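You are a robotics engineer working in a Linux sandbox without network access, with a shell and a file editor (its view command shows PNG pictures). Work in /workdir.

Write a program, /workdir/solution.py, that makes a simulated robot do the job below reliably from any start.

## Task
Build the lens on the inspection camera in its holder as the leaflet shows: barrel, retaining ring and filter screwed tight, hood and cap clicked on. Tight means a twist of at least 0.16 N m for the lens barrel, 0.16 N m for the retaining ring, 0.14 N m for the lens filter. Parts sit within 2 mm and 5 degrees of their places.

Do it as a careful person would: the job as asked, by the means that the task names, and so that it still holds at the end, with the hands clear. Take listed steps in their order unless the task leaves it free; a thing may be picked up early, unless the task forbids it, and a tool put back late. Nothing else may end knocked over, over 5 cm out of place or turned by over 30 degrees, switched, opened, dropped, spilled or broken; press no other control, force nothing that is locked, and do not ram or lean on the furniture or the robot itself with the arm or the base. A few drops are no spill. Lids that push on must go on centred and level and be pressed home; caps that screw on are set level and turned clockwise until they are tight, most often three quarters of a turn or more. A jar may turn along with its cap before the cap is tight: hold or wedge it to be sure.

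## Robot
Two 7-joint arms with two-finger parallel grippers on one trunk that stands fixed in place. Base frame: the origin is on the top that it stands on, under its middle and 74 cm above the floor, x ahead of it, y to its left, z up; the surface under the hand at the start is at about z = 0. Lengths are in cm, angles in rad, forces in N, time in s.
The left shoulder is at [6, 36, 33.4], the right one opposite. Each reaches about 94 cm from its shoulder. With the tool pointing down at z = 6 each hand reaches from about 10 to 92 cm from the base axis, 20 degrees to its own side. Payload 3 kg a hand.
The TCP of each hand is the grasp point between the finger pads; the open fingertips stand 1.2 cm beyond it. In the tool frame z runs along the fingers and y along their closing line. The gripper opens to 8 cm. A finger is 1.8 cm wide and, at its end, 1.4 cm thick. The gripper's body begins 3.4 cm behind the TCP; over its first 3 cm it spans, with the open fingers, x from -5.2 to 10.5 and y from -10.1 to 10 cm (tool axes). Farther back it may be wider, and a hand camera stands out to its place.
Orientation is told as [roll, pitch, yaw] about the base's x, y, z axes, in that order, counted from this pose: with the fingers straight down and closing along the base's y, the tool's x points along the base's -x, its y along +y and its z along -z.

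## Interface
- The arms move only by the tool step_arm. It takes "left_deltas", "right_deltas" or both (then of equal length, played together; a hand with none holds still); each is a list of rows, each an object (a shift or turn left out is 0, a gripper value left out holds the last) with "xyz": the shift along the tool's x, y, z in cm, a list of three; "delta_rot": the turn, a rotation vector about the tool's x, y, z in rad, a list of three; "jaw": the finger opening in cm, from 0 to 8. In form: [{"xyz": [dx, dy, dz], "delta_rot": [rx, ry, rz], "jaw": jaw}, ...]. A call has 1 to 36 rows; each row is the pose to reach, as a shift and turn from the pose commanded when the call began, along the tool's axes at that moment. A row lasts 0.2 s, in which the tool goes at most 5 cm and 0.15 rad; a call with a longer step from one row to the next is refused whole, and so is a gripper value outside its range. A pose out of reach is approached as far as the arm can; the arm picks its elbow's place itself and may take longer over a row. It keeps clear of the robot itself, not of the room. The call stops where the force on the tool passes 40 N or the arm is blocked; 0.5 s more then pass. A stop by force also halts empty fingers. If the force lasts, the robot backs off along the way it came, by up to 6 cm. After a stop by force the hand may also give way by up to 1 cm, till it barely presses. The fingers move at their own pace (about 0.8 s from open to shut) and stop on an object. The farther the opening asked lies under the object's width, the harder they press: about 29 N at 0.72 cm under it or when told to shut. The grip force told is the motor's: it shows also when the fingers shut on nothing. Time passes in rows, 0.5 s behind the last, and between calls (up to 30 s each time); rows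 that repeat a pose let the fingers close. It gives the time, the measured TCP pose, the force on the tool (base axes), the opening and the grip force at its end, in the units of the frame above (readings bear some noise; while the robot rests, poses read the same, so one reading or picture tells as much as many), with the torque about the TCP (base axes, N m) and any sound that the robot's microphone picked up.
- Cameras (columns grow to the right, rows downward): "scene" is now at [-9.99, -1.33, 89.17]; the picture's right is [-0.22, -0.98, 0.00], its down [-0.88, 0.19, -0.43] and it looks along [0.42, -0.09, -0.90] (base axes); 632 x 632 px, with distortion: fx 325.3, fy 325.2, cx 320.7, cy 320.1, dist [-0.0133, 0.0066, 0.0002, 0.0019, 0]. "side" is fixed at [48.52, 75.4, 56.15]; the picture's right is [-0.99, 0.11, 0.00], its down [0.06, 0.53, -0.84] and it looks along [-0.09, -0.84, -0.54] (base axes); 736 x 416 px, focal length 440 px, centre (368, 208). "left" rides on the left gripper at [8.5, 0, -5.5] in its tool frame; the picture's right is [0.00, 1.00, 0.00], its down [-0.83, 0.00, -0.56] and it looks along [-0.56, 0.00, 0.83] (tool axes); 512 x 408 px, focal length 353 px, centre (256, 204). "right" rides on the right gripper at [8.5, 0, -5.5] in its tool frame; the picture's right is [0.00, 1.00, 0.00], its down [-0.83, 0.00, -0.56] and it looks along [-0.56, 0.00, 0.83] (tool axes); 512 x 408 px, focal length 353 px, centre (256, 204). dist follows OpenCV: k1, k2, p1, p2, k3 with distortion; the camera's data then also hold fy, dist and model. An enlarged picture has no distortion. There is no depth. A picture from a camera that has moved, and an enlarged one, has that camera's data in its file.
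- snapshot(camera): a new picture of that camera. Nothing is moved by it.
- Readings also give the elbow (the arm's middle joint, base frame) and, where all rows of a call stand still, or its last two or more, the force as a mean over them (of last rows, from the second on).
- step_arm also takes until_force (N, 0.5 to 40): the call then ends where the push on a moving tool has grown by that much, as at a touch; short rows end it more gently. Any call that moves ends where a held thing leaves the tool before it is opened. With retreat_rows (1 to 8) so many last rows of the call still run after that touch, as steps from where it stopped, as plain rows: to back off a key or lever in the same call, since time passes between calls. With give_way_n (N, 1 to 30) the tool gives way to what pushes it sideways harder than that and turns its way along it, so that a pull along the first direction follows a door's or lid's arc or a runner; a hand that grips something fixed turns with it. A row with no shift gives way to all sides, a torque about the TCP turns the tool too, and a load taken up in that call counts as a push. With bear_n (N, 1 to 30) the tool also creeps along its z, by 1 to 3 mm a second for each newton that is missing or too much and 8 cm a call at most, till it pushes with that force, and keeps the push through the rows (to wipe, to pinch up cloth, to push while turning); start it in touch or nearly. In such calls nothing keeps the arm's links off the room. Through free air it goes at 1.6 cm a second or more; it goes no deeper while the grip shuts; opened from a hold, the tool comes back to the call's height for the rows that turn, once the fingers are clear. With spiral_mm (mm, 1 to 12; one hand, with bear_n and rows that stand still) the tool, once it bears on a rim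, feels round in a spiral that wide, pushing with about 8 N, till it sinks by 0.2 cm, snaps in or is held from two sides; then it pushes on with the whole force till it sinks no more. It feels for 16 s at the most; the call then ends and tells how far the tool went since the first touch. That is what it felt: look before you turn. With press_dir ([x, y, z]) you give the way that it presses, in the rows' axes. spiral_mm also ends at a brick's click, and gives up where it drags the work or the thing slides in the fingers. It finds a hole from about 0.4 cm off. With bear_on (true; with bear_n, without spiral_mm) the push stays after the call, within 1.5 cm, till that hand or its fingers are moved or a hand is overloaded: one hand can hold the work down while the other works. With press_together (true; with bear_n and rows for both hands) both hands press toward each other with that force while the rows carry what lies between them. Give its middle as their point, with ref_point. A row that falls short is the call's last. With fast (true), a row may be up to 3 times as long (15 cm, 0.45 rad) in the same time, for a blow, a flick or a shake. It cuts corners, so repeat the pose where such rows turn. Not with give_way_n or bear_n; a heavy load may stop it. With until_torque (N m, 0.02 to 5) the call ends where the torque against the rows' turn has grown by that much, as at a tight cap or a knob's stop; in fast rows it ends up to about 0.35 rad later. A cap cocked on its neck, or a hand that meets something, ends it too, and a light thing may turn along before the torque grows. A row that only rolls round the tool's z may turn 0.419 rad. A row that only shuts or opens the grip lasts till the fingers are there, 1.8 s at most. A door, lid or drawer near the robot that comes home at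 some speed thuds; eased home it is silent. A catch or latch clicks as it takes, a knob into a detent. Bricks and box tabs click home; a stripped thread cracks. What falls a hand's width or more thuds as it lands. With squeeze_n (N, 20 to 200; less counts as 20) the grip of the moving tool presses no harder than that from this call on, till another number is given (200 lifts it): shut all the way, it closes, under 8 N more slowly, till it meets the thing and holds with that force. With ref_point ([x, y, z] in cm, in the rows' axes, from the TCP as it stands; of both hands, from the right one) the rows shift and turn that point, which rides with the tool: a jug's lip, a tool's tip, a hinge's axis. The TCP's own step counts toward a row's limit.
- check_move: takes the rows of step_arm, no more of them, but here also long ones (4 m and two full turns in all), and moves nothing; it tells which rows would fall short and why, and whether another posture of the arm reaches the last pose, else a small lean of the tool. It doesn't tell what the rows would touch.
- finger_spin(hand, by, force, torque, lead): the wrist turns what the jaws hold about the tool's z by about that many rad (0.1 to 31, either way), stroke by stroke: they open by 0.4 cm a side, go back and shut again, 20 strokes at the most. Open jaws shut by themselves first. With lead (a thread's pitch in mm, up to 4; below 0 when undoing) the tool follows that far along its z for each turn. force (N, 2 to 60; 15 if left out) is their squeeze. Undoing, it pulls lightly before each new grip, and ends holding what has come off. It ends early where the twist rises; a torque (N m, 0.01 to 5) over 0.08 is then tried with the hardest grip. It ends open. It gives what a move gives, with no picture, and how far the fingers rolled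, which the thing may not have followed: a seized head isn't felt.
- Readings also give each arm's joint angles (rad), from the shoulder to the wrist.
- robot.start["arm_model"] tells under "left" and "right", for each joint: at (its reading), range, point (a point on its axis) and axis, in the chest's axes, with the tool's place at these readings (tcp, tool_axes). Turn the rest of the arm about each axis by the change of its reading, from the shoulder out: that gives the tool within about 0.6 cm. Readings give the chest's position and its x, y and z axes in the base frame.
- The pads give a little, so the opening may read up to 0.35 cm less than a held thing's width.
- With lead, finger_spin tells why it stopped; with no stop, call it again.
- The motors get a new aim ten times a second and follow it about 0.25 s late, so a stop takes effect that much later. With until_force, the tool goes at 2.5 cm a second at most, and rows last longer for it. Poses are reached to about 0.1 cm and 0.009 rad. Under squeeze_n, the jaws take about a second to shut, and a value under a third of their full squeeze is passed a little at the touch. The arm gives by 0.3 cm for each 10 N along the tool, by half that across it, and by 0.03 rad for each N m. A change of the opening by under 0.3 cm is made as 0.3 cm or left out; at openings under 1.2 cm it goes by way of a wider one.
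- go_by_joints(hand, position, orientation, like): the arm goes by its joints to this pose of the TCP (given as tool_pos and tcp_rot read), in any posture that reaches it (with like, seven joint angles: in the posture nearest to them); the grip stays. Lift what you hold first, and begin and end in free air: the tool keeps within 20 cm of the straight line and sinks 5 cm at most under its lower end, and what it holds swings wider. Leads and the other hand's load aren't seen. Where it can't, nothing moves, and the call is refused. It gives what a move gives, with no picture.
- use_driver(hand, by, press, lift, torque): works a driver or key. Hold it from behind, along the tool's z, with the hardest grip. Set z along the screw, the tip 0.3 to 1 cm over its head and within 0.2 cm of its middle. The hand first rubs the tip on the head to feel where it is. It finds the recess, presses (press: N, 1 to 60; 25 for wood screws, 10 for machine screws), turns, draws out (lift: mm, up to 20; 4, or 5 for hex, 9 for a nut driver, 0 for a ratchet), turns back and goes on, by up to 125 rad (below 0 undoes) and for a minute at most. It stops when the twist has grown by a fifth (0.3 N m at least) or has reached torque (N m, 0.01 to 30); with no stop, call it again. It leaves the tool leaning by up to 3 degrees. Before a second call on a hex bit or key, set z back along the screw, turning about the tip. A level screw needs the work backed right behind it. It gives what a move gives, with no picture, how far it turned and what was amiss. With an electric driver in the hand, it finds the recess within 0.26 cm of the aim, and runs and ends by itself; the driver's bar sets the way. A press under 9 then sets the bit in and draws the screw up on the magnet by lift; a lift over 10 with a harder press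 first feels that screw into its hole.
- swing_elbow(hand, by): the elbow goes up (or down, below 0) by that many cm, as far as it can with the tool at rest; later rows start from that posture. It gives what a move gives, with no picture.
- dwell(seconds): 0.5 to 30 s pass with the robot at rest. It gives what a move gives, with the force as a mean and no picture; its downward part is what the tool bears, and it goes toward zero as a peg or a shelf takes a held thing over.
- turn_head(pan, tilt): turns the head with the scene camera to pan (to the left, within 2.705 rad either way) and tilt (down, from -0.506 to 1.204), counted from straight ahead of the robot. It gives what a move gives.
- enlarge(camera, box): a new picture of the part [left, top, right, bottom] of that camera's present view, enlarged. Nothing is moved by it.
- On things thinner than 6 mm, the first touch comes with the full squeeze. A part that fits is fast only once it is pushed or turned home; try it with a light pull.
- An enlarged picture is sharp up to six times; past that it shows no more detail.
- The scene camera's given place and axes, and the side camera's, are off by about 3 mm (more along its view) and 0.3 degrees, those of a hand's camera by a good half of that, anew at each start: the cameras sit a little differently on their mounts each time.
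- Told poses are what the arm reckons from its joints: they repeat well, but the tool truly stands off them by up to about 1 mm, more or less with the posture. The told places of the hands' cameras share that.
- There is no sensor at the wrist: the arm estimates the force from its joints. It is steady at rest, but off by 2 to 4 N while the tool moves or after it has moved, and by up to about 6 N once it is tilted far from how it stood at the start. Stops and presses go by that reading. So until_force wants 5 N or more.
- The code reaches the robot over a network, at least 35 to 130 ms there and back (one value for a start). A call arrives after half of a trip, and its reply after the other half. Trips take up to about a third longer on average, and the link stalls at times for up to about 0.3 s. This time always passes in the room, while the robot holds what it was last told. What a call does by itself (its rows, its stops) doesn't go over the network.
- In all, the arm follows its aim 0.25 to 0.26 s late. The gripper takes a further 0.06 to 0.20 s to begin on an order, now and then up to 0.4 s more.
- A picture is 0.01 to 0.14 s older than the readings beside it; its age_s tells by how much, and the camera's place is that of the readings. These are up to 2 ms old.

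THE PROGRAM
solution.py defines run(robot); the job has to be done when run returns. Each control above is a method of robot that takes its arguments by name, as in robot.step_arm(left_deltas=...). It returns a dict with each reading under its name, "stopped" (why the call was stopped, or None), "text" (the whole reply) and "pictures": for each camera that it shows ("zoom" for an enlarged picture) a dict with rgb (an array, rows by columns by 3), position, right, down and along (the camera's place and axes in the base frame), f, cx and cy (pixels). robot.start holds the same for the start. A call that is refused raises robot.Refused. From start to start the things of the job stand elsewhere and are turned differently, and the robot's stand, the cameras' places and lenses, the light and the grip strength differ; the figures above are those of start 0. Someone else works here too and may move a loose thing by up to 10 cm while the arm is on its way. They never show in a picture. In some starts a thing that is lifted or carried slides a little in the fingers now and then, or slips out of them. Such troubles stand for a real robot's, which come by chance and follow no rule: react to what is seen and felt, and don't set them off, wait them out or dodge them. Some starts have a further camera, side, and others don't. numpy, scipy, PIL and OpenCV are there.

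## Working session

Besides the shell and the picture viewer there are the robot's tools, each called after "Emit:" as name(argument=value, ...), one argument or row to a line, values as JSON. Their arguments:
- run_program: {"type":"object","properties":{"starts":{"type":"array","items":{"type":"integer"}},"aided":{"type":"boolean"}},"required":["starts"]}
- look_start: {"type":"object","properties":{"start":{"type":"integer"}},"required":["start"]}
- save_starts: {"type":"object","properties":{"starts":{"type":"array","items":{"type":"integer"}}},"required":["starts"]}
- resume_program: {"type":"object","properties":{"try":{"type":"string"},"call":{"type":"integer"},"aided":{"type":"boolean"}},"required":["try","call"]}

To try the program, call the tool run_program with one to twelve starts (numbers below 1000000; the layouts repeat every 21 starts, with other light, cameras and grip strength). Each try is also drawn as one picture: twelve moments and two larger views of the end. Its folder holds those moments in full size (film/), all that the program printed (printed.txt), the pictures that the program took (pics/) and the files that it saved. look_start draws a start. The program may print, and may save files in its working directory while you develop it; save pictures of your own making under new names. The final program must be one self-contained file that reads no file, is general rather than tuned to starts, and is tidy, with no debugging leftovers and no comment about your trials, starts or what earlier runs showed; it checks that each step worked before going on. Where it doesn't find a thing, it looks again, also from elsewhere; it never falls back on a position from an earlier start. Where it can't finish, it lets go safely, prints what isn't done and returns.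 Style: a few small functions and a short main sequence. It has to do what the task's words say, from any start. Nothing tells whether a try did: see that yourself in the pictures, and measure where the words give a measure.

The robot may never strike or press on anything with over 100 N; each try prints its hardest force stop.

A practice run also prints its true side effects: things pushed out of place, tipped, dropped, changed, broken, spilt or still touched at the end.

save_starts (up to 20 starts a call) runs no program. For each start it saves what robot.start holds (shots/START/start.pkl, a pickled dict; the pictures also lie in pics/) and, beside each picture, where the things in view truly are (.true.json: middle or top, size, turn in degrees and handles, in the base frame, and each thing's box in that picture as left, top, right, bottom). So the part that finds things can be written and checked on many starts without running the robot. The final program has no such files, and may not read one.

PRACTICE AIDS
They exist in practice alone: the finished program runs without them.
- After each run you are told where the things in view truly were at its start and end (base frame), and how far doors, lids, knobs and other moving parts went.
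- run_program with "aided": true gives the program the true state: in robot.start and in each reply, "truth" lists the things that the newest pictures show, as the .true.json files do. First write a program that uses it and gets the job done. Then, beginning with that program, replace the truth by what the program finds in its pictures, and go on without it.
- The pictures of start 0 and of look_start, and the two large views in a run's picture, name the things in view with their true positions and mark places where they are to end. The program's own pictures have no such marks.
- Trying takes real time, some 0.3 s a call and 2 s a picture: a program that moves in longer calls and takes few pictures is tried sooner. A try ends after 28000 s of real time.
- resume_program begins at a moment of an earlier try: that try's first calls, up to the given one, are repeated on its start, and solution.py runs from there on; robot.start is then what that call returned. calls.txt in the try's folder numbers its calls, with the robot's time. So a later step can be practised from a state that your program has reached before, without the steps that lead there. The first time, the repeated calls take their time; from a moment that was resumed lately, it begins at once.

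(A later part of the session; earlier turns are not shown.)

Emit:
run_program(
  starts=[43,48,52,55,58,61],
  aided=true,
)

```text
start 43: the program ran to its end; ended at 1646 s after 919 calls; force stops 4, the hardest at 173 N; side effects: optic body tipped; picture: runs/047_start43/film.png
truly, at the start (base frame, cm): rear lens cell middle [47.2, 43.5, 0.7], turned -98.0 degrees; short spacer middle [34.3, 26.7, 1.4], turned -107.0 degrees; second lens cell middle [44.4, 10.9, 0.8], turned 51.0 degrees; aperture stop middle [18.5, 10.9, 0.7], turned 115.0 degrees; third lens cell middle [45.1, 24.8, 0.7], turned 1.0 degrees; long spacer middle [38.7, 41.2, 1.7], turned -7.0 degrees; front lens cell middle [12.2, 15.7, 0.8], turned -103.0 degrees; iris ring middle [29.0, -16.6, 1.5], turned -77.0 degrees; scale ring middle [26.0, -40.4, 0.6], turned -179.0 degrees; focus ring middle [43.0, 2.7, 1.8], turned -24.0 degrees; lens barrel middle [8.2, -22.1, 2.2], turned 33.0 degrees; retaining ring middle [29.1, -27.0, 1.8], turned 75.0 degrees; lens filter middle [16.5, -24.0, 0.7], turned -8.0 degrees; lens hood middle [37.7, -10.4, 2.1], turned -30.0 degrees; dust cap middle [27.3, 38.9, 1.5], turned 163.0 degrees; kit tray middle [32.0, 31.2, 0.9], turned -90.0 degrees
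truly, at the end (base frame, cm): rear lens cell middle [57.3, -40.3, 2.4], turned -94.0 degrees; short spacer middle [56.4, -40.2, 2.3], turned -97.0 degrees; second lens cell middle [55.4, -40.2, 2.4], turned 85.0 degrees; aperture stop middle [54.3, -40.1, 2.3], turned 65.0 degrees; third lens cell middle [53.4, -40.1, 2.3], turned 86.0 degrees; long spacer middle [52.1, -40.0, 2.3], turned 88.0 degrees; front lens cell middle [50.8, -39.9, 2.3], turned 88.0 degrees; iris ring middle [56.8, -40.3, 2.4], turned 88.0 degrees; scale ring middle [55.5, -40.2, 2.4], turned 88.0 degrees; focus ring middle [53.0, -40.0, 2.4], turned 88.0 degrees; lens barrel middle [54.3, -40.1, 2.4], turned -92.0 degrees; retaining ring middle [50.0, -39.9, 2.4], turned 85.0 degrees; lens filter middle [12.3, -26.1, 0.7], turned -42.0 degrees; lens hood middle [25.3, -13.2, 2.1], turned -15.0 degrees; dust cap middle [27.3, 38.9, 1.5], turned 163.0 degrees; inspection camera middle [59.8, -40.4, 2.5], turned 177.0 degrees
. 1.] fall 0
FAULT not tight
FAULT clock: 1204.8 | left_tool_pos: [46.01, 50.0, 37.02] | left_tcp_rot: [0.002, -0.002, 0.333] | left_ft_force: [0.8, 0.6, 0.4] | left_mean force: [0.62, 0.65, 0.44] | left_ft_torque: [-0.17, 0.08, -0.12] | left_finger_gap: 6.22 | left_grasp_force: 0.1 | left_joint angles: [-0.325, -0.407, -0.01, 2.395, -0.005, 1.152, 0.002] | left_elbow: [1.29, 34.51, 65.7] | right_tool_pos: [30.6, 7.12, 13.63] | right_tcp_rot: [0.015, 0.013, -1.286] | right_ft_force: [0.1, -0.4, -2.7] | right_mean force: [0.01, -0.39, -2.8] | right_ft_torque: [0.28, 0.06, 0.07] | right_finger_gap: 7.1 | right_grasp_force: 0.1 | right_joint angles: [-0.12, 0.454,
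TROUBLE 723 Trouble('the retaining ring did not go home')
put down -0.0 [ 0.01  0.01 -1.  ] [ 29.98 -16.02   2.46] axis [-0. -0.  1.] fall 0
TROUBLE 735 Trouble("the right hand did not arrive: stopped in row 3 (right hand): the force on the tool changed by as much as was asked; the commanded pose now lies on the row's line, as far along as the tool got")
put down 0.0 [ 0.02  0.01 -1.  ] [ 33.99 -23.9    2.46] axis [-0. -0.  1.] fall 0
TROUBLE 744 Trouble("the right hand did not arrive: stopped in row 3 (right hand): the force on the tool changed by as much as was asked; the commanded pose now lies on the row's line, as far along as the tool got")
TROUBLE 754 Trouble('the right arm was stopped: stopped (right hand): the force on the tool passed its limit at 173 N (the readings are from after the stop); the commanded pose is now the measured one')
TROUBLE 761 Trouble('the right arm was stopped: stopped (right hand): the force on the tool passed its limit at 49 N (the readings are from after the stop); the commanded pose is now the measured one')
located 39 [] [('retaining ring', array([ 50.87, -38.83,   2.39]), array([ 0.21, -0.98,  0.  ]), np.float64(0.44))]
TROUBLE 885 Trouble('the right arm was stopped: stopped (right hand): the force on the tool passed its limit at 50 N (the readings are from after the stop); the commanded pose is now the measured one')
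TROUBLE 890 Trouble('the right arm was stopped: stopped (right hand): the force on the tool passed its limit at 61 N (the readings are from after the stop); the commanded pose is now the measured one')
put down 0.01 [-0.36  0.03 -0.93] [ 50.87 -40.03   2.29] axis [-1.    0.05  0.  ] fall 0
TROUBLE 912 Trouble('the retaining ring lies otherwise than it seemed')
GAVE UP the retaining ring lies otherwise than it seemed
END calls 916 real 4193 cpu 645

start 48: the program ran to its end; ended at 1528 s after 897 calls; force stops 9, the hardest at 108 N; side effects: optic barrel is still touched; picture: runs/047_start48/film.png
truly, at the start (base frame, cm): rear lens cell middle [41.7, 51.6, 0.7], turned 137.0 degrees; short spacer middle [49.6, 38.2, 0.6], turned 164.0 degrees; second lens cell middle [36.9, 27.8, 1.6], turned -56.0 degrees; aperture stop middle [45.2, 23.7, 0.7], turned -3.0 degrees; third lens cell middle [10.5, 9.6, 0.7], turned -72.0 degrees; long spacer middle [19.6, 43.6, 0.9], turned -157.0 degrees; front lens cell middle [26.1, 22.4, 1.6], turned 146.0 degrees; iris ring middle [7.9, -18.8, 0.7], turned 2.0 degrees; scale ring middle [39.7, -31.7, 1.4], turned 179.0 degrees; focus ring middle [37.8, -22.0, 2.6], turned -128.0 degrees; lens barrel middle [39.2, -6.7, 3.0], turned 57.0 degrees; retaining ring middle [43.3, 5.4, 1.0], turned -172.0 degrees; lens filter middle [31.7, -5.7, 1.5], turned 2.0 degrees; lens hood middle [18.2, -8.2, 1.3], turned 173.0 degrees; dust cap middle [20.8, 8.6, 0.7], turned -53.0 degrees; leaflet middle [59.5, -1.1, 13.3], turned -89.0 degrees
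truly, at the end (base frame, cm): rear lens cell middle [56.5, -39.8, 4.7], turned 83.0 degrees; short spacer middle [56.5, -39.9, 5.6], turned 148.0 degrees; second lens cell middle [56.5, -39.9, 6.6], turned -63.0 degrees; aperture stop middle [56.5, -39.9, 7.6], turned -8.0 degrees; third lens cell middle [56.5, -39.9, 8.6], turned 20.0 degrees; long spacer middle [56.4, -39.8, 9.8], turned 99.0 degrees; front lens cell middle [56.4, -39.8, 11.1], turned 138.0 degrees; iris ring middle [7.9, -18.8, 0.7], turned 2.0 degrees; scale ring middle [39.6, -31.8, 1.4], turned 179.0 degrees; focus ring middle [37.7, -22.1, 2.6], turned -128.0 degrees; lens barrel middle [56.5, -39.8, 7.9], turned 101.0 degrees; retaining ring middle [43.3, 5.4, 1.0], turned -172.0 degrees; lens filter middle [31.6, -5.8, 1.5], turned 2.0 degrees; lens hood middle [18.2, -8.2, 1.3], turned 173.0 degrees; dust cap middle [20.8, 8.6, 0.7], turned -53.0 degrees; inspection camera middle [56.6, -39.8, 2.2], turned -50.0 degrees
om after the stop); the commanded pose is now the measured one')
TROUBLE 834 Trouble('the right arm was stopped: stopped (right hand): the force on the tool passed its limit at 43 N (the readings are from after the stop); the commanded pose is now the measured one')
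TROUBLE 840 Trouble('the right arm was stopped: stopped (right hand): the force on the tool passed its limit at 57 N (the readings are from after the stop); the commanded pose is now the measured one')
GAVE UP the right arm was stopped: stopped (right hand): the force on the tool passed its limit at 57 N (the readings are from after the stop); the commanded pose is now the measured one
TROUBLE 846 Trouble('the right arm was stopped: stopped (right hand): the force on the tool passed its limit at 46 N (the readings are from after the stop); the commanded pose is now the measured one')
TROUBLE 851 Trouble('the right arm was stopped: stopped (right hand): the force on the tool passed its limit at 48 N (the readings are from after the stop); the commanded pose is now the measured one')
TROUBLE 856 Trouble('the right arm was stopped: stopped (right hand): the force on the tool passed its limit at 54 N (the readings are from after the stop); the commanded pose is now the measured one')
TROUBLE 862 Trouble('the right arm was stopped: stopped (right hand): the force on the tool passed its limit at 50 N (the readings are from after the stop); the commanded pose is now the measured one')
FAULT drop lens barrel [ 56.5  -34.67   8.57] [ 0. -0.  1.]
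TROUBLE 869 Trouble('dropped (injected)')
FAULT drop lens barrel [ 57.59 -38.83   8.63] [ 0.09 -0.07  0.99]
TROUBLE 877 Trouble('dropped (injected)')
put down -0.0 [ 0.1   0.01 -0.99] [ 55.99 -34.06   5.18] axis [0. 0. 1.] fall 0
TROUBLE 886 Trouble("the right hand did not arrive: stopped in row 3 (right hand): the force on the tool changed by as much as was asked; the commanded pose now lies on the row's line, as far along as the tool got")
put down -0.0 [ 0.08 -0.01 -1.  ] [ 55.96 -40.02   5.11] axis [-0.  0.  1.] fall 0
TROUBLE 895 Trouble('the right hand did not arrive: stopped in row 3 (right hand): the force on the tool passed its limit at 48 N (the readings are from after the stop); the commanded pose is now the measured one')
NO PARK the right hand did not arrive: stopped in row 3 (right hand): the force on the tool passed its limit at 48 N (the readings are from after the stop); the commanded pose is now the measured one
END calls 895 real 3774 cpu 728

start 52: the program ran to its end; ended at 2776 s after 1648 calls; force stops 0; side effects: none; picture: runs/047_start52/film.png
truly, at the start (base frame, cm): rear lens cell middle [32.2, 7.5, 1.5], turned -15.0 degrees; short spacer middle [26.2, 11.8, 1.4], turned -128.0 degrees; second lens cell middle [24.8, 25.3, 1.6], turned -122.0 degrees; aperture stop middle [5.8, 23.2, 0.7], turned 26.0 degrees; third lens cell middle [39.3, -5.6, 0.7], turned 148.0 degrees; long spacer middle [29.6, 18.2, 1.7], turned 116.0 degrees; front lens cell middle [19.6, 14.3, 0.8], turned -59.0 degrees; iris ring middle [18.1, -3.8, 0.7], turned 146.0 degrees; scale ring middle [37.3, -21.9, 1.4], turned 69.0 degrees; focus ring middle [36.6, -14.5, 2.6], turned 2.0 degrees; lens barrel middle [20.6, -48.3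, 2.2], turned 22.0 degrees; retaining ring middle [25.7, -23.1, 1.8], turned 173.0 degrees; lens filter middle [28.9, -37.5, 1.5], turned -141.0 degrees; lens hood middle [16.2, -12.4, 1.3], turned -15.0 degrees; dust cap middle [48.5, 33.4, 0.7], turned -2.0 degrees; leaflet middle [55.1, 0.2, 13.3], turned -92.0 degrees
truly, at the end (base frame, cm): rear lens cell middle [29.7, -2.3, 6.7], turned -159.0 degrees; short spacer middle [29.3, -2.2, 7.5], turned 85.0 degrees; second lens cell middle [28.9, -2.1, 8.5], turned 105.0 degrees; aperture stop middle [28.5, -2.0, 9.4], turned 130.0 degrees; third lens cell middle [28.1, -2.0, 10.3], turned 4.0 degrees; long spacer middle [27.7, -1.8, 11.4], turned -100.0 degrees; front lens cell middle [27.2, -1.7, 12.5], turned 116.0 degrees; iris ring middle [18.1, -3.8, 0.7], turned 146.0 degrees; scale ring middle [37.3, -21.9, 1.4], turned 69.0 degrees; focus ring middle [36.6, -14.5, 2.6], turned 2.0 degrees; lens barrel middle [28.5, -2.0, 9.7], turned -24.0 degrees; retaining ring middle [25.7, -23.1, 1.8], turned 173.0 degrees; lens filter middle [28.9, -37.5, 1.5], turned -141.0 degrees; lens hood middle [16.2, -12.4, 1.3], turned -15.0 degrees; dust cap middle [48.5, 33.4, 0.7], turned -2.0 degrees; kit tray middle [32.0, -27.3, 0.9], turned -90.0 degrees
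')
located 40 [] [('aperture stop', array([34.23, 11.98,  1.45]), array([0., 0., 1.]), np.float64(0.47))]
FAULT drop aperture stop [34.39 10.12 10.97] [ 0. -0.  1.]
TROUBLE 540 Trouble('dropped (injected)')
located 38 [] [('aperture stop', array([34.47,  9.63,  1.45]), array([0., 0., 1.]), np.float64(0.49))]
FAULT drop long spacer [32.38 11.84  8.22] [-0.  0.  1.]
TROUBLE 716 Trouble('dropped (injected)')
located 35 [] [('long spacer', array([32.73, 10.03,  1.7 ]), array([0., 0., 1.]), np.float64(0.64))]
TROUBLE 855 Trouble('the front lens cell is not where it was')
located 34 [] [('front lens cell', array([12.67, 19.7 ,  0.8 ]), array([0., 0., 1.]), np.float64(0.71))]
put down 1.05 [-0.08 -0.72 -0.68] [ 30.02 -53.86   6.49] axis [0. 0. 1.] fall 0
put down 0.52 [ 0.08 -0.14 -0.99] [ 33.97 -53.92   7.21] axis [0. 0. 1.] fall 0
FAULT not tight
FAULT clock: 1844.4 | left_tool_pos: [45.98, 50.02, 36.97] | left_tcp_rot: [-0.002, -0.001, 0.337] | left_ft_force: [-2.6, -2.1, 1.6] | left_mean force: [-2.57, -2.11, 1.55] | left_ft_torque: [0.06, -0.39, -0.03] | left_finger_gap: 7.96 | left_grasp_force: 0.1 | left_joint angles: [-0.319, -0.407, -0.016, 2.395, -0.005, 1.152, 0.003] | left_elbow: [1.29, 34.58, 65.7] | right_tool_pos: [30.87, -2.91, 11.62] | right_tcp_rot: [0.0, -0.005, -1.328] | right_ft_force: [0.5, -0.3, -0.4] | right_mean force: [0.44, -0.27, -0.32] | right_ft_torque: [0.07, 0.13, -0.15] | right_finger_gap: 6.03 | right_grasp_force: 0.1 | right_joint angles: [-0
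TROUBLE 1082 Trouble('the lens barrel did not go home')
FAULT drop lens barrel [30.11 -1.81 27.66] [0.01 0.01 1.  ]
TROUBLE 1090 Trouble('dropped (injected)')
TROUBLE 1107 Trouble('the fingers missed the lens barrel')
TROUBLE 1115 Trouble('the lens barrel did not go home')
located 41 [] [('lens barrel', array([26.45,  0.01,  4.1 ]), array([0., 0., 1.]), np.float64(0.28))]
TROUBLE 1230 Trouble('the lens barrel is not where it was')
located 38 [] [('lens barrel', array([ 35.43, -10.97,   4.9 ]), array([-0., -0., -1.]), np.float64(0.29))]
TROUBLE 1341 Trouble('the lens barrel is not where it was')
located 41 [] [('lens barrel', array([ 18.14, -12.35,   4.1 ]), array([0., 0., 1.]), np.float64(0.29))]
TROUBLE 1454 Trouble('the lens barrel is not where it was')
located 38 [] [('lens barrel', array([26.35,  0.11,  4.1 ]), array([0., 0., 1.]), np.float64(0.29))]
TROUBLE 1563 Trouble('the lens barrel is not where it was')
GAVE UP the lens barrel is not where it was
END calls 1565 real 4660 cpu 1544

start 55: the program ran to its end; ended at 2838 s after 1481 calls; force stops 6, the hardest at 101 N; side effects: optic focus is still touched; optic nose is still touched; picture: runs/047_start55/film.png
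truly, at the start (base frame, cm): rear lens cell middle [24.4, 42.0, 1.5], turned 5.0 degrees; short spacer middle [42.9, 10.7, 0.6], turned -128.0 degrees; second lens cell middle [33.3, 54.3, 0.8], turned 40.0 degrees; aperture stop middle [24.5, 33.3, 1.5], turned 106.0 degrees; third lens cell middle [22.1, 11.0, 0.7], turned 13.0 degrees; long spacer middle [32.4, 41.5, 1.7], turned 28.0 degrees; front lens cell middle [44.3, 23.0, 0.8], turned 147.0 degrees; iris ring middle [17.1, -4.4, 0.7], turned 130.0 degrees; scale ring middle [54.3, -18.4, 0.6], turned -155.0 degrees; focus ring middle [16.5, 3.9, 1.8], turned -168.0 degrees; lens barrel middle [30.1, -22.2, 3.0], turned 84.0 degrees; retaining ring middle [24.5, -41.3, 1.0], turned 119.0 degrees; lens filter middle [8.4, -15.2, 0.7], turned 23.0 degrees; lens hood middle [38.1, -9.2, 2.1], turned -57.0 degrees; dust cap middle [26.6, 20.1, 1.5], turned -135.0 degrees; leaflet middle [60.4, 14.3, 13.3], turned -91.0 degrees
truly, at the end (base frame, cm): rear lens cell middle [42.3, -15.5, 6.7], turned 51.0 degrees; short spacer middle [42.5, -15.7, 7.6], turned -56.0 degrees; second lens cell middle [42.7, -15.8, 8.5], turned 50.0 degrees; aperture stop middle [42.9, -15.9, 9.6], turned 118.0 degrees; long spacer middle [43.2, -16.2, 11.6], turned 7.0 degrees; front lens cell middle [43.5, -16.4, 12.9], turned -173.0 degrees; iris ring middle [42.4, -15.6, 7.3], turned -119.0 degrees; scale ring middle [42.6, -15.7, 8.5], turned -130.0 degrees; focus ring middle [43.1, -16.1, 10.8], turned -144.0 degrees; lens barrel middle [42.8, -15.9, 9.7], turned -14.0 degrees; retaining ring middle [43.5, -16.4, 13.8], turned 11.0 degrees; lens filter middle [43.7, -16.6, 15.0], turned 62.0 degrees; lens hood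 middle [35.8, -10.4, 2.1], turned -49.0 degrees; dust cap middle [26.6, 20.1, 1.5], turned -135.0 degrees; inspection camera middle [41.8, -15.2, 4.3], turned 2.0 degrees; kit tray middle [31.7, -17.3, 0.8], turned -90.0 degrees
_ft_torque: [-0.19, 0.19, 0.08] | left_finger_gap: 6.19 | left_grasp_force: 0.0 | left_joint angles: [-0.319, -0.405, -0.014, 2.395, -0.007, 1.15, 0.009] | left_elbow: [1.3, 34.59, 65.7] | right_tool_pos: [30.76, 7.17, 14.74] | right_tcp_rot: [0.009, 0.003, -1.255] | right_ft_force: [-0.1, -0.7, 0.1] | right_mean force: [0.03, -0.64, 0.05] | right_ft_torque: [0.4, 0.16, 0.11] | right_finger_gap: 7.0 | right_grasp_force: 0.0 | right_joint angles: [-0.079, 0.36
TROUBLE 1435 Trouble('the lens filter did not go home')
TROUBLE 1445 Trouble('the right arm was stopped: stopped (right hand): the force on the tool passed its limit at 101 N (the readings are from after the stop); the commanded pose is now the measured one')
TROUBLE 1450 Trouble('the right arm was stopped: stopped (right hand): the force on the tool passed its limit at 46 N (the readings are from after the stop); the commanded pose is now the measured one')
TROUBLE 1455 Trouble('the right arm was stopped: stopped (right hand): the force on the tool passed its limit at 74 N (the readings are from after the stop); the commanded pose is now the measured one')
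TROUBLE 1460 Trouble('the right arm was stopped: stopped (right hand): the force on the tool passed its limit at 46 N (the readings are from after the stop); the commanded pose is now the measured one')
TROUBLE 1465 Trouble('the right arm was stopped: stopped (right hand): the force on the tool passed its limit at 46 N (the readings are from after the stop); the commanded pose is now the measured one')
TROUBLE 1470 Trouble('the right arm was stopped: stopped (right hand): the force on the tool passed its limit at 48 N (the readings are from after the stop); the commanded pose is now the measured one')
TROUBLE 1471 Trouble('there is no room to set the lens filter down')
GAVE UP there is no room to set the lens filter down
TROUBLE 1472 Trouble('there is no room to set the lens filter down')
TROUBLE 1473 Trouble('there is no room to set the lens filter down')
TROUBLE 1474 Trouble('there is no room to set the lens filter down')
TROUBLE 1475 Trouble('there is no room to set the lens filter down')
TROUBLE 1476 Trouble('there is no room to set the lens filter down')
TROUBLE 1477 Trouble('there is no room to set the lens filter down')
TROUBLE 1478 Trouble('there is no room to set the lens filter down')
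TROUBLE 1479 Trouble('there is no room to set the lens filter down')
NO PARK there is no room to set the lens filter down
END calls 1479 real 6003 cpu 1460

start 58: the program ran to its end; ended at 2044 s after 1105 calls; force stops 12, the hardest at 76 N; side effects: optic barrel is still touched; picture: runs/047_start58/film.png
truly, at the start (base frame, cm): rear lens cell middle [43.6, 1.1, 0.7], turned -100.0 degrees; short spacer middle [34.5, 30.3, 1.4], turned -127.0 degrees; second lens cell middle [26.7, 40.3, 1.6], turned 10.0 degrees; aperture stop middle [41.7, 8.4, 0.7], turned -125.0 degrees; third lens cell middle [22.0, 31.1, 1.5], turned -145.0 degrees; long spacer middle [53.7, 26.5, 0.9], turned -15.0 degrees; front lens cell middle [13.9, 5.0, 0.8], turned -25.0 degrees; iris ring middle [23.2, -17.2, 1.5], turned -147.0 degrees; scale ring middle [12.6, -11.6, 0.6], turned 174.0 degrees; focus ring middle [33.3, -28.3, 2.6], turned 5.0 degrees; lens barrel middle [55.2, -29.8, 2.2], turned 52.0 degrees; retaining ring middle [20.9, 5.6, 1.0], turned 16.0 degrees; lens filter middle [31.3, -5.7, 1.5], turned 26.0 degrees; lens hood middle [30.2, -13.2, 2.1], turned -81.0 degrees; dust cap middle [33.7, 46.8, 1.5], turned 50.0 degrees; leaflet middle [58.5, -1.2, 13.3], turned -91.0 degrees
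truly, at the end (base frame, cm): rear lens cell middle [48.0, -36.3, 4.9], turned -40.0 degrees; short spacer middle [48.0, -36.3, 5.8], turned -128.0 degrees; second lens cell middle [48.1, -36.3, 6.8], turned -16.0 degrees; aperture stop middle [48.3, -36.3, 7.9], turned -112.0 degrees; third lens cell middle [48.4, -36.3, 8.8], turned -106.0 degrees; long spacer middle [48.5, -36.2, 10.0], turned 9.0 degrees; front lens cell middle [48.6, -36.2, 11.3], turned 68.0 degrees; iris ring middle [23.2, -17.2, 1.5], turned -147.0 degrees; scale ring middle [12.6, -11.6, 0.6], turned 174.0 degrees; focus ring middle [33.3, -28.3, 2.6], turned 5.0 degrees; lens barrel middle [48.3, -36.2, 8.2], turned 166.0 degrees; retaining ring middle [20.9, 5.6, 1.0], turned 16.0 degrees; lens filter middle [31.3, -5.7, 1.5], turned 26.0 degrees; lens hood middle [30.2, -13.2, 2.1], turned -81.0 degrees; dust cap middle [33.6, 47.0, 1.5], turned 50.0 degrees; inspection camera middle [47.7, -36.3, 2.5], turned -68.0 degrees
after the stop); the commanded pose is now the measured one')
TROUBLE 1051 Trouble('the right arm was stopped: stopped (right hand): the force on the tool passed its limit at 40 N (the readings are from after the stop); the commanded pose is now the measured one')
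TROUBLE 1057 Trouble('the right arm was stopped: stopped (right hand): the force on the tool passed its limit at 40 N (the readings are from after the stop); the commanded pose is now the measured one')
GAVE UP the right arm was stopped: stopped (right hand): the force on the tool passed its limit at 40 N (the readings are from after the stop); the commanded pose is now the measured one
TROUBLE 1063 Trouble('the right arm was stopped: stopped (right hand): the force on the tool passed its limit at 40 N (the readings are from after the stop); the commanded pose is now the measured one')
TROUBLE 1069 Trouble('the right arm was stopped: stopped (right hand): the force on the tool passed its limit at 56 N (the readings are from after the stop); the commanded pose is now the measured one')
TROUBLE 1075 Trouble('the right arm was stopped: stopped (right hand): the force on the tool passed its limit at 42 N (the readings are from after the stop); the commanded pose is now the measured one')
TROUBLE 1081 Trouble('the right arm was stopped: stopped (right hand): the force on the tool passed its limit at 58 N (the readings are from after the stop); the commanded pose is now the measured one')
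TROUBLE 1087 Trouble('the right arm was stopped: stopped (right hand): the force on the tool passed its limit at 61 N (the readings are from after the stop); the commanded pose is now the measured one')
TROUBLE 1093 Trouble('the right arm was stopped: stopped (right hand): the force on the tool passed its limit at 50 N (the readings are from after the stop); the commanded pose is now the measured one')
TROUBLE 1099 Trouble('the right arm was stopped: stopped (right hand): the force on the tool passed its limit at 44 N (the readings are from after the stop); the commanded pose is now the measured one')
TROUBLE 1105 Trouble('the right arm was stopped: stopped (right hand): the force on the tool passed its limit at 76 N (the readings are from after the stop); the commanded pose is now the measured one')
NO PARK the right arm was stopped: stopped (right hand): the force on the tool passed its limit at 76 N (the readings are from after the stop); the commanded pose is now the measured one
END calls 1105 real 4471 cpu 1094

start 61: the program ran to its end; ended at 1656 s after 934 calls; force stops 12, the hardest at 136 N; side effects: optic barrel is still touched; picture: runs/047_start61/film.png
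truly, at the start (base frame, cm): rear lens cell middle [37.3, 2.2, 0.7], turned 57.0 degrees; short spacer middle [36.3, 17.8, 1.4], turned -18.0 degrees; second lens cell middle [44.9, 47.8, 0.8], turned 46.0 degrees; aperture stop middle [18.5, 28.3, 0.7], turned -3.0 degrees; third lens cell middle [44.3, 29.5, 0.7], turned 0.0 degrees; long spacer middle [44.4, 20.2, 0.9], turned 5.0 degrees; front lens cell middle [54.9, 35.3, 0.8], turned 99.0 degrees; iris ring middle [45.6, 0.4, 0.7], turned 15.0 degrees; scale ring middle [25.6, -19.7, 1.4], turned 148.0 degrees; focus ring middle [51.0, -19.2, 1.8], turned -160.0 degrees; lens barrel middle [37.8, -46.2, 2.2], turned 140.0 degrees; retaining ring middle [14.5, -0.1, 1.0], turned -161.0 degrees; lens filter middle [15.5, -17.2, 0.7], turned 175.0 degrees; lens hood middle [28.9, -32.4, 2.1], turned -119.0 degrees; dust cap middle [26.7, 29.3, 1.5], turned 23.0 degrees; leaflet middle [60.5, 7.4, 13.3], turned -90.0 degrees
truly, at the end (base frame, cm): rear lens cell middle [54.5, -36.2, 4.7], turned 162.0 degrees; short spacer middle [54.5, -36.3, 5.6], turned 9.0 degrees; second lens cell middle [54.5, -36.3, 6.6], turned 22.0 degrees; aperture stop middle [54.5, -36.3, 7.6], turned -161.0 degrees; third lens cell middle [54.5, -36.3, 8.6], turned -4.0 degrees; long spacer middle [54.5, -36.3, 9.8], turned 1.0 degrees; front lens cell middle [54.5, -36.3, 11.1], turned 116.0 degrees; iris ring middle [45.6, 0.4, 0.7], turned 15.0 degrees; scale ring middle [25.5, -19.9, 1.4], turned 149.0 degrees; focus ring middle [55.7, -20.5, 1.8], turned -155.0 degrees; lens barrel middle [54.5, -36.2, 7.9], turned 45.0 degrees; retaining ring middle [14.5, -0.1, 1.0], turned -161.0 degrees; lens filter middle [15.5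, -17.2, 0.7], turned 175.0 degrees; lens hood middle [28.8, -32.6, 2.1], turned -119.0 degrees; dust cap middle [26.9, 29.2, 1.5], turned 23.0 degrees; inspection camera middle [54.5, -36.2, 2.2], turned -40.0 degrees
d one
put down -0.0 [-0.03  0.01 -1.  ] [ 56.15 -38.08   4.94] axis [ 0. -0.  1.] fall 0
TROUBLE 873 Trouble('the right hand did not arrive: stopped in row 3 (right hand): the force on the tool passed its limit at 50 N (the readings are from after the stop); the commanded pose is now the measured one')
put down -0.0 [-0.02  0.   -1.  ] [ 54.13 -36.01   4.91] axis [0. 0. 1.] fall 0
TROUBLE 882 Trouble('the right hand did not arrive: stopped in row 3 (right hand): the force on the tool passed its limit at 46 N (the readings are from after the stop); the commanded pose is now the measured one')
put down 0.0 [-0.02  0.01 -1.  ] [ 54.19 -41.98   4.91] axis [-0.  0.  1.] fall 0
TROUBLE 891 Trouble("the right hand did not arrive: stopped in row 3 (right hand): the force on the tool changed by as much as was asked; the commanded pose now lies on the row's line, as far along as the tool got")
put down 1.04 [ 0.01  0.02 -1.  ] [ 54.   -50.29   4.93] axis [0. 0. 1.] fall 0
TROUBLE 900 Trouble('the right hand did not arrive: stopped in row 3 (right hand): the force on the tool passed its limit at 49 N (the readings are from after the stop); the commanded pose is now the measured one')
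put down -0.0 [ 0. -0. -1.] [ 54.11 -38.04   4.94] axis [ 0. -0.  1.] fall 0
TROUBLE 909 Trouble('the right hand did not arrive: stopped in row 3 (right hand): the force on the tool passed its limit at 50 N (the readings are from after the stop); the commanded pose is now the measured one')
put down 0.0 [ 0.02  0.   -1.  ] [ 54.13 -46.02   4.92] axis [-0. -0.  1.] fall 0
TROUBLE 918 Trouble('the right hand did not arrive: stopped in row 3 (right hand): the force on the tool passed its limit at 47 N (the readings are from after the stop); the commanded pose is now the measured one')
put down -0.0 [ 0.02  0.01 -1.  ] [ 54.14 -34.02   4.89] axis [ 0. -0.  1.] fall 0
TROUBLE 927 Trouble('the right hand did not arrive: stopped in row 2 (right hand): the force on the tool passed its limit at 48 N (the readings are from after the stop); the commanded pose is now the measured one')
TROUBLE 933 Trouble('the right arm was stopped: stopped (right hand): the force on the tool passed its limit at 47 N (the readings are from after the stop); the commanded pose is now the measured one')
NO PARK the right arm was stopped: stopped (right hand): the force on the tool passed its limit at 47 N (the readings are from after the stop); the commanded pose is now the measured one
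END calls 933 real 4392 cpu 799
```

```bash
cd /workdir; for r in runs/047_start*; do echo == $r; grep -n -B5 -A14 "FAULT not tight" $r/log.txt | grep -v "FAULT clock" | cut -c1-250; done
```

```text
== runs/047_start43
174-  lowered [0.   0.02 0.29] [-2.7  0.  -0.6] gap 4.62
175-  [81] seat retaining ring 0.53 [ 0.04  0.01 -0.01] [-0.3  -0.91] | true [30.8, 7.2] [12.0, 14.0] 0 seen [30.79  7.24] 11.99
176-  spin 13.0 6 [ 0.07 -0.02 -0.28] [0.2 1.1]
177-   ! 719 finger_spin the twist at the wrist rose to the torque asked for
178-  spin 11.87 6 [-0.    0.04 -0.18] [-1.6 -0.4]
179:FAULT not tight
180-  spin -12.41 6 [-0.12 -0.12  0.3 ] [1.5 1.3]
182-  gap 4.59 24.7
183-TROUBLE 723 Trouble('the retaining ring did not go home')
184-  [82] held retaining ring 0.47 [-0.    0.    0.02] [ 2.84 -0.19  0.02] | free 0.55 [-0.04  0.    0.15] [ 1.23 -0.13 -0.01] gap 4.59 | true [30.7, 7.1] [14.9, 16.9] 0 seen [30.63  7.24] 15.01
185-  [83] held retaining ring 0.18 [ 0.01  0.1  -0.03] [ 0.8   0.57 -0.01] | free 0.31 [-0.33 -0.14 -0.53] [ 9.64 30.38  9.48] gap 4.62 | true [29.6, -16.4] [1.5, 7.2] 85 seen [ 29.94 -15.94] 3.29
186-put down -0.0 [ 0.01  0.01 -1.  ] [ 29.98 -16.02   2.46] axis [-0. -0.  1.] fall 0
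187-   ! 735 step_arm stopped in row 3 (right hand): touch
188-TROUBLE 735 Trouble("the right hand did not arrive: stopped in row 3 (right hand): the force on the tool changed by as much as was asked; the commanded pose now lies on the row's line, as far along as the tool got")
189-  [84] held retaining ring 0.31 [ 0.03 -0.12 -0.  ] [ 0.09  0.35 -0.  ] | free 0.37 [-0.08 -0.04 -0.45] [17.18  0.77  2.32] gap 4.62 | true [29.6, -16.3] [2.6, 8.4] 75 seen [ 30.08 -16.04] 4.32
190-  [85] held retaining ring 0.15 [0.3  0.05 0.02] [-0.22  0.52  0.01] | free 0.36 [-0.02  0.32 -1.03] [ 38.89 -18.62  18.54] gap 4.62 | true [33.7, -24.0] [1.5, 7.3] 82 seen [ 33.85 -23.94] 3.23
191-put down 0.0 [ 0.02  0.01 -1.  ] [ 33.99 -23.9    2.46] axis [-0. -0.  1.] fall 0
192-   ! 744 step_arm stopped in row 3 (right hand): touch
193-TROUBLE 744 Trouble("the right hand did not arrive: stopped in row 3 (right hand): the force on the tool changed by as much as was asked; the commanded pose now lies on the row's line, as far along as the tool got")
== runs/047_start48
172-  lowered [-0.03  0.01  0.36] [0.1 0.6 2. ] gap 3.95
173-  [74] seat lens barrel 0.66 [-0.    0.01  0.01] [0.02 0.11] | true [30.8, 7.2] [4.7, 12.9] 0 seen [30.8   7.18] 4.71
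174-  spin 13.0 6 [-0.03  0.02 -0.14] [ 0.2 -1.4]
175-   ! 790 finger_spin the twist at the wrist rose to the torque asked for
176-  spin 11.92 7 [-0.03  0.01 -0.04] [ 0.  -0.7]
177:FAULT not tight
178-  spin -13.11 6 [ 0.01 -0.14  0.2 ] [0.5 0.2]
180-  gap 4.07 20.6
181-TROUBLE 794 Trouble('the lens barrel did not go home')
182-  [75] held lens barrel 0.46 [0.03 0.02 0.07] [ 0.3 -0.1  0. ] | free 0.54 [-0.02  0.03  0.23] [-0.66 -0.19 -0.  ] gap 4.07 | true [30.9, 7.2] [14.8, 23.0] 0 seen [30.85  7.2 ] 14.88
183-  [76] held lens barrel 0.27 [-0.35  0.01  0.03] [0.39 0.1  0.01] | free 0.58 [-0.28  0.02 -0.88] [-0.24  0.03 -0.  ] gap 3.95 | true [38.4, -5.6] [4.5, 12.8] 0 seen [38.47 -5.63] 3.66
184-put down -0.0 [-0.   -0.01 -1.  ] [37.87 -6.17  7.05] axis [-0. -0.  1.] fall 0
185-   ! 807 step_arm stopped in row 3 (right hand): touch
186-TROUBLE 807 Trouble("the right hand did not arrive: stopped in row 3 (right hand): the force on the tool changed by as much as was asked; the commanded pose now lies on the row's line, as far along as the tool got")
187-  [77] held lens barrel 0.3 [-0.06 -0.01  0.02] [-0.02  0.01 -0.  ] | free 0.53 [-0.08 -0.   -0.67] [ 0.12 -0.1   0.  ] gap 3.95 | true [38.4, -5.7] [5.2, 13.5] 1 seen [38.37 -5.69] 4.57
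188-  [78] held lens barrel 0.13 [-0.32 -0.03 -0.01] [0.09 0.26 0.  ] | free 0.38 [-0.41 -0.01 -0.48] [1.35 0.02 0.03] gap 3.95 | true [38.6, -11.4] [4.5, 12.8] 0 seen [ 38.64 -11.42] 3.97
189-put down -0.0 [-0.03 -0.02 -1.  ] [ 37.55 -12.36   5.93] axis [-0.  0.  1.] fall 0
190-   ! 816 step_arm stopped in row 2 (right hand): touch
191-TROUBLE 816 Trouble("the right hand did not arrive: stopped in row 2 (right hand): the force on the tool changed by as much as was asked; the commanded pose now lies on the row's line, as far along as the tool got")
== runs/047_start52
247-  lowered [0.02 0.03 0.39] [ 0.1 -1.1  1.7] gap 4.07
248-  [71] seat lens barrel 0.75 [0.03 0.03 0.03] [-0.29 -0.2 ] | true [30.8, -2.8] [4.7, 12.9] 0 seen [30.85 -2.76] 4.73
249-  spin 13.0 6 [-0.13 -0.12 -0.12] [0.9 0.7]
250-   ! 1078 finger_spin the twist at the wrist rose to the torque asked for
251-  spin 11.99 6 [-0.12 -0.21 -0.28] [ 0.  -0.9]
252:FAULT not tight
253-  spin -12.58 6 [ 0.02 -0.02  0.17] [ 0.  -0.5]
255-  gap 3.94 23.5
256-TROUBLE 1082 Trouble('the lens barrel did not go home')
257-  [72] held lens barrel 0.68 [-0.06 -0.06  0.08] [0.33 0.51 0.  ] | free 0.71 [-0.06 -0.06  0.12] [0.07 0.5  0.  ] gap 3.92 | true [31.0, -2.9] [14.8, 23.1] 1 seen [30.99 -2.84] 14.88
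258-FAULT drop lens barrel [30.11 -1.81 27.66] [0.01 0.01 1.  ]
259-   ~ 1089 heard: thud
260-TROUBLE 1090 Trouble('dropped (injected)')
261-  [73] seat lens barrel 0.28 [-0.31 -0.23  0.11] [ 0.04 -0.46] | true [29.9, -1.8] [6.0, 14.2] 0 seen [30.54 -3.04] 4.81
262-   ! 1095 finger_spin the grip shut on nothing
263-  spin 5.48 3 [ 0.8  -1.08 -0.1 ] [2.3 1.6]
264-   ! 1097 finger_spin the grip shut on nothing
265-  spin 0.0 0 [ 0.38 -1.04  0.15] [0.  0.7]
266-   ! 1099 finger_spin the grip shut on nothing
== runs/047_start55
273-  lowered [0.12 0.   0.21] [-1.2 -0.2  1.8] gap 4.59
274-  [106] seat lens filter 0.64 [-0.   -0.   -0.11] [0.36 0.94] | true [30.8, 7.2] [13.3, 14.7] 0 seen [30.76  7.24] 13.33
275-  spin 13.0 6 [ 0.   -0.02 -0.29] [1.1 0.4]
276-   ! 1431 finger_spin the twist at the wrist rose to the torque asked for
277-  spin 5.88 4 [ 0.01  0.06 -0.09] [0.  0.5]
278:FAULT not tight
279-  spin -12.93 6 [-0.02 -0.07  0.11] [0.9 0.3]
281-  gap 4.59 21.8
282-TROUBLE 1435 Trouble('the lens filter did not go home')
283-  [107] held lens filter 0.49 [0.06 0.01 0.05] [-2.26 -0.21  0.  ] | free 0.57 [-0.1  -0.    0.17] [ 0.06 -0.96  0.01] gap 4.59 | true [30.8, 7.2] [16.0, 17.4] 0 seen [30.77  7.29] 15.98
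284-   ! 1445 go_by_joints stopped (right hand): the force on the tool passed its limit at 101 N (the readings are from after the stop); the commanded pose is now the measured one
285-TROUBLE 1445 Trouble('the right arm was stopped: stopped (right hand): the force on the tool passed its limit at 101 N (the readings are from after the stop); the commanded pose is now the measured one')
286-  [108] held lens filter 0.17 [-0.06  0.02  0.  ] [-1.61 -1.    0.  ] | free 0.71 [ 0.23  0.03 -1.91] [5.59 0.78 0.38] gap 4.63 | true [39.5, -18.7] [13.7, 15.8] 7 seen [ 39.76 -18.57] 12.12
287-   ! 1450 go_by_joints stopped (right hand): the force on the tool passed its limit at 46 N (the readings are from after the stop); the commanded pose is now the measured one
288-TROUBLE 1450 Trouble('the right arm was stopped: stopped (right hand): the force on the tool passed its limit at 46 N (the readings are from after the stop); the commanded pose is now the measured one')
289-  [109] held lens filter 0.42 [ 0.01  0.03 -0.02] [ 3.02 -0.35  0.43] | free 0.61 [ 0.04  0.02 -0.2 ] [ 4.08 -0.6   0.62] gap 4.62 | true [39.3, -18.9] [13.7, 15.8] 7 seen [ 39.21 -18.86] 13.87
290-   ! 1455 go_by_joints stopped (right hand): the force on the tool passed its limit at 74 N (the readings are from after the stop); the commanded pose is now the measured one
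291-TROUBLE 1455 Trouble('the right arm was stopped: stopped (right hand): the force on the tool passed its limit at 74 N (the readings are from after the stop); the commanded pose is now the measured one')
292-  [110] held lens filter 0.31 [-0.07  0.09  0.02] [1.17 1.17 0.25] | free 0.32 [ 0.28 -0.01 -0.12] [-0.27 -3.2   0.03] gap 4.67 | true [41.6, -18.4] [14.1, 15.8] 3 seen [ 41.78 -18.14] 13.03
== runs/047_start58
180-  lowered [0.02 0.04 0.31] [-0.2  0.5  0.4] gap 4.07
181-  [73] seat lens barrel 0.74 [-0.    0.06  0.04] [-0.2  -0.06] | true [30.8, 7.2] [4.7, 12.9] 0 seen [30.75  7.2 ] 4.74
182-  spin 13.0 6 [ 0.04  0.   -0.04] [0.9 1. ]
183-   ! 1007 finger_spin the twist at the wrist rose to the torque asked for
184-  spin 11.92 7 [0.03 0.03 0.14] [ 0.  -1.2]
185:FAULT not tight
186-  spin -15.9 7 [-0.03  0.    0.4 ] [-1.   0.4]
188-  gap 4.05 23.7
189-TROUBLE 1011 Trouble('the lens barrel did not go home')
190-  [74] held lens barrel 0.62 [-0.09 -0.03  0.07] [0.68 0.29 0.  ] | free 0.65 [-0.09 -0.03  0.09] [0.52 0.3  0.  ] gap 4.05 | true [30.7, 7.1] [14.9, 23.2] 0 seen [30.71  7.11] 15.05
191-  [75] held lens barrel 0.41 [-0.18  0.17 -0.04] [-0.29 -0.36 -0.  ] | free 0.69 [ 0.28  0.02 -0.96] [-0.07  0.27  0.  ] gap 3.94 | true [42.0, -3.8] [3.8, 12.0] 0 seen [42.27 -3.42] 2.94
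192-put down -0.0 [-0.01  0.   -1.  ] [42.23 -3.87  6.06] axis [-0. -0.  1.] fall 0
193-   ! 1023 step_arm stopped in row 2 (right hand): touch
194-TROUBLE 1023 Trouble("the right hand did not arrive: stopped in row 2 (right hand): the force on the tool changed by as much as was asked; the commanded pose now lies on the row's line, as far along as the tool got")
195-  [76] held lens barrel 0.5 [-0.01 -0.02 -0.03] [-0.04 -0.03 -0.  ] | free 0.5 [-0.01 -0.02 -0.03] [-0.04 -0.03 -0.  ] gap 3.94 | true [42.0, -3.8] [5.1, 13.3] 0 seen [41.99 -3.87] 4.66
196-  [77] held lens barrel 0.25 [ 0.16 -0.04 -0.01] [-0.46 -0.44 -0.  ] | free 0.31 [-3.09  0.3   1.03] [19.36 -1.98  3.51] gap 3.96 | true [42.6, -11.3] [3.7, 12.8] 9 seen [ 42.21 -11.61] 3.04
197-put down 0.0 [ 0.  0. -1.] [ 42.24 -11.76   6.05] axis [-0. -0.  1.] fall 0
198-   ! 1032 step_arm stopped in row 3 (right hand): touch
199-TROUBLE 1032 Trouble("the right hand did not arrive: stopped in row 3 (right hand): the force on the tool changed by as much as was asked; the commanded pose now lies on the row's line, as far along as the tool got")
== runs/047_start61
166-  lowered [-0.02  0.05  0.3 ] [-1.1  1.   0.6] gap 4.07
167-  [73] seat lens barrel 0.65 [ 0.07  0.07 -0.05] [-0.14  0.15] | true [30.8, 2.2] [4.7, 12.9] 0 seen [30.84  2.26] 4.65
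168-  spin 13.0 6 [-0.07  0.06 -0.21] [-0.3 -0.5]
169-   ! 797 finger_spin the twist at the wrist rose to the torque asked for
170-  spin 11.87 6 [-0.09  0.07 -0.16] [ 0.  -0.7]
171:FAULT not tight
172-  spin -15.72 7 [ 0.   -0.08  0.18] [ 0.2 -0.5]
174-  gap 4.03 24.3
175-TROUBLE 801 Trouble('the lens barrel did not go home')
176-  [74] held lens barrel 0.51 [-0.04 -0.05  0.03] [-0.16  0.36  0.  ] | free 0.55 [-0.06 -0.04  0.1 ] [-0.55  0.31  0.  ] gap 4.03 | true [30.9, 2.2] [14.9, 23.2] 0 seen [30.87  2.13] 14.99
177-  [75] held lens barrel 0.41 [0.15 0.03 0.02] [ 0.58 -0.07 -0.  ] | free 0.62 [ 0.21  0.03 -0.4 ] [-0.6  -0.1   0.01] gap 3.92 | true [30.1, 20.1] [4.6, 12.8] 0 seen [30.08 20.18] 4.11
178-put down -0.0 [ 0.    0.02 -1.  ] [30.09 20.16  7.53] axis [0. 0. 1.] fall 0
179-   ! 814 step_arm stopped in row 5 (right hand): touch
180-TROUBLE 814 Trouble("the right hand did not arrive: stopped in row 5 (right hand): the force on the tool changed by as much as was asked; the commanded pose now lies on the row's line, as far along as the tool got")
181-  [76] held lens barrel 0.27 [0.03 0.06 0.01] [ 0.28 -0.21 -0.  ] | free 0.52 [ 0.09  0.05 -1.31] [-0.47 -0.02  0.01] gap 3.92 | true [30.1, 20.2] [5.7, 14.0] 0 seen [30.06 20.26] 4.54
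182-  [77] held lens barrel 0.48 [-0.02 -0.07 -0.06] [-1.51 -0.03  0.05] | free 0.57 [ 0.02 -0.09 -0.17] [-0.59 -0.04  0.02] gap 3.92 | true [32.0, 18.6] [4.6, 12.8] 1 seen [32.   18.82] 4.4
183-put down 0.0 [ 0.02  0.05 -1.  ] [32.02 18.11  6.15] axis [-0.  0.  1.] fall 0
184-   ! 823 step_arm stopped in row 4 (right hand): touch
185-TROUBLE 823 Trouble("the right hand did not arrive: stopped in row 4 (right hand): the force on the tool changed by as much as was asked; the commanded pose now lies on the row's line, as far along as the tool got")
```

```bash
cd /workdir && for r in runs/047_start*; do echo == $r; grep "FAULT\|TROUBLE\|located\|thud" $r/log.txt | grep -v "FAULT clock" | awk '/not tight/{exit} {print}' | cut -c1-230; done
```

```text
== runs/047_start43
located 39 [] []
TROUBLE 312 Trouble('the third lens cell is not where it was')
located 38 [] [('third lens cell', array([49.12, 28.76,  0.7 ]), array([0., 0., 1.]), np.float64(0.6))]
== runs/047_start48
located 41 [] []
FAULT drop long spacer [25.21 46.73 10.06] [-0.01  0.03  1.  ]
TROUBLE 359 Trouble('dropped (injected)')
located 33 [] [('long spacer', array([25.66, 45.77,  2.76]), array([-0.04,  0.51, -0.86]), np.float64(0.51))]
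TROUBLE 465 Trouble('the long spacer lies otherwise than it seemed')
TROUBLE 472 Trouble('the long spacer lies otherwise than it seemed')
TROUBLE 481 Trouble('the long spacer lies otherwise than it seemed')
TROUBLE 489 Trouble('the long spacer lies otherwise than it seemed')
TROUBLE 497 Trouble('the long spacer lies otherwise than it seemed')
FAULT drop lens barrel [40.44 -8.14 24.52] [ 0.54  0.84 -0.04]
   ~ 608 heard: thud
TROUBLE 609 Trouble('dropped (injected)')
located 34 [] [('lens barrel', array([41.17, -6.73,  2.79]), array([ 0.56,  0.83, -0.03]), np.float64(0.66))]
== runs/047_start52
located 40 [] []
TROUBLE 413 Trouble('the left hand did not arrive: stopped in row 2 (left hand): the held thing left the tool; the commanded pose is now the measured one')
located 40 [] [('aperture stop', array([34.23, 11.98,  1.45]), array([0., 0., 1.]), np.float64(0.47))]
FAULT drop aperture stop [34.39 10.12 10.97] [ 0. -0.  1.]
   ~ 539 heard: thud
TROUBLE 540 Trouble('dropped (injected)')
located 38 [] [('aperture stop', array([34.47,  9.63,  1.45]), array([0., 0., 1.]), np.float64(0.49))]
FAULT drop long spacer [32.38 11.84  8.22] [-0.  0.  1.]
TROUBLE 716 Trouble('dropped (injected)')
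located 35 [] [('long spacer', array([32.73, 10.03,  1.7 ]), array([0., 0., 1.]), np.float64(0.64))]
TROUBLE 855 Trouble('the front lens cell is not where it was')
located 34 [] [('front lens cell', array([12.67, 19.7 ,  0.8 ]), array([0., 0., 1.]), np.float64(0.71))]
== runs/047_start55
located 50 [] []
TROUBLE 332 Trouble('the left arm was stopped: stopped (left hand): the held thing left the tool; the commanded pose is now the measured one')
located 45 [] [('aperture stop', array([28.38, 31.75,  1.45]), array([0., 0., 1.]), np.float64(0.52))]
TROUBLE 482 Trouble('the third lens cell is not where it was')
located 44 [] [('third lens cell', array([16.79, 11.43,  0.7 ]), array([0., 0., 1.]), np.float64(0.79))]
FAULT drop long spacer [44.2  10.1  14.26] [-0.04  0.22  0.98]
   ~ 644 heard: thud
TROUBLE 645 Trouble('dropped (injected)')
located 42 [] [('long spacer', array([43.96,  9.78,  0.9 ]), array([0., 0., 1.]), np.float64(0.65))]
FAULT drop lens barrel [ 34.01 -20.02  13.98] [0. 0. 1.]
   ~ 826 heard: thud
TROUBLE 827 Trouble('dropped (injected)')
located 43 [] [('lens barrel', array([ 33.69, -20.38,   4.9 ]), array([0., 0., 1.]), np.float64(0.46))]
FAULT drop scale ring [45.74 -0.86 14.89] [-0. -0.  1.]
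   ~ 1013 heard: thud
TROUBLE 1014 Trouble('dropped (injected)')
located 35 [] [('scale ring', array([44.06,  0.99,  1.53]), array([0.3 , 0.19, 0.93]), np.float64(0.58))]
FAULT drop focus ring [18.39 -1.55 16.34] [0. 0. 1.]
   ~ 1182 heard: thud
TROUBLE 1183 Trouble('dropped (injected)')
located 34 [] [('focus ring', array([16.86, -0.71,  2.41]), array([-0.99,  0.15,  0.  ]), np.float64(0.62))]
== runs/047_start58
located 41 [] []
FAULT drop short spacer [34.47 18.07  7.36] [ 0. -0.  1.]
TROUBLE 236 Trouble('dropped (injected)')
located 41 [] [('short spacer', array([34.33, 17.64,  1.51]), array([-0.16,  0.68,  0.72]), np.float64(0.49))]
TROUBLE 347 Trouble('the short spacer lies otherwise than it seemed')
FAULT drop short spacer [50.6  38.3  16.17] [ 0.15 -0.78  0.61]
   ~ 366 heard: thud
TROUBLE 367 Trouble('dropped (injected)')
located 42 [] [('short spacer', array([49.41, 39.92,  0.6 ]), array([0., 0., 1.]), np.float64(0.44))]
FAULT drop short spacer [43.36 15.42 14.  ] [-0.  0.  1.]
   ~ 493 heard: thud
TROUBLE 494 Trouble('dropped (injected)')
located 45 [] [('short spacer', array([42.65, 14.58,  0.6 ]), array([0., 0., 1.]), np.float64(0.44))]
FAULT drop lens barrel [ 50.83 -33.56  18.7 ] [-0.  0.  1.]
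   ~ 878 heard: thud
TROUBLE 879 Trouble('dropped (injected)')
located 33 [] [('lens barrel', array([ 51.34, -32.09,   4.1 ]), array([0., 0., 1.]), np.float64(0.78))]
== runs/047_start61
located 42 [] []
FAULT drop aperture stop [32.62 12.83  7.92] [0. 0. 1.]
TROUBLE 347 Trouble('dropped (injected)')
located 41 [] [('aperture stop', array([32.62, 12.54,  1.45]), array([0., 0., 1.]), np.float64(0.48))]
TROUBLE 459 Trouble('the aperture stop lies otherwise than it seemed')
TROUBLE 467 Trouble('the aperture stop lies otherwise than it seemed')
FAULT drop front lens cell [55.18 35.5  10.04] [-0.03  0.01  1.  ]
TROUBLE 604 Trouble('dropped (injected)')
located 37 [] [('front lens cell', array([55.17, 35.71,  0.8 ]), array([0., 0., 1.]), np.float64(0.65))]
```

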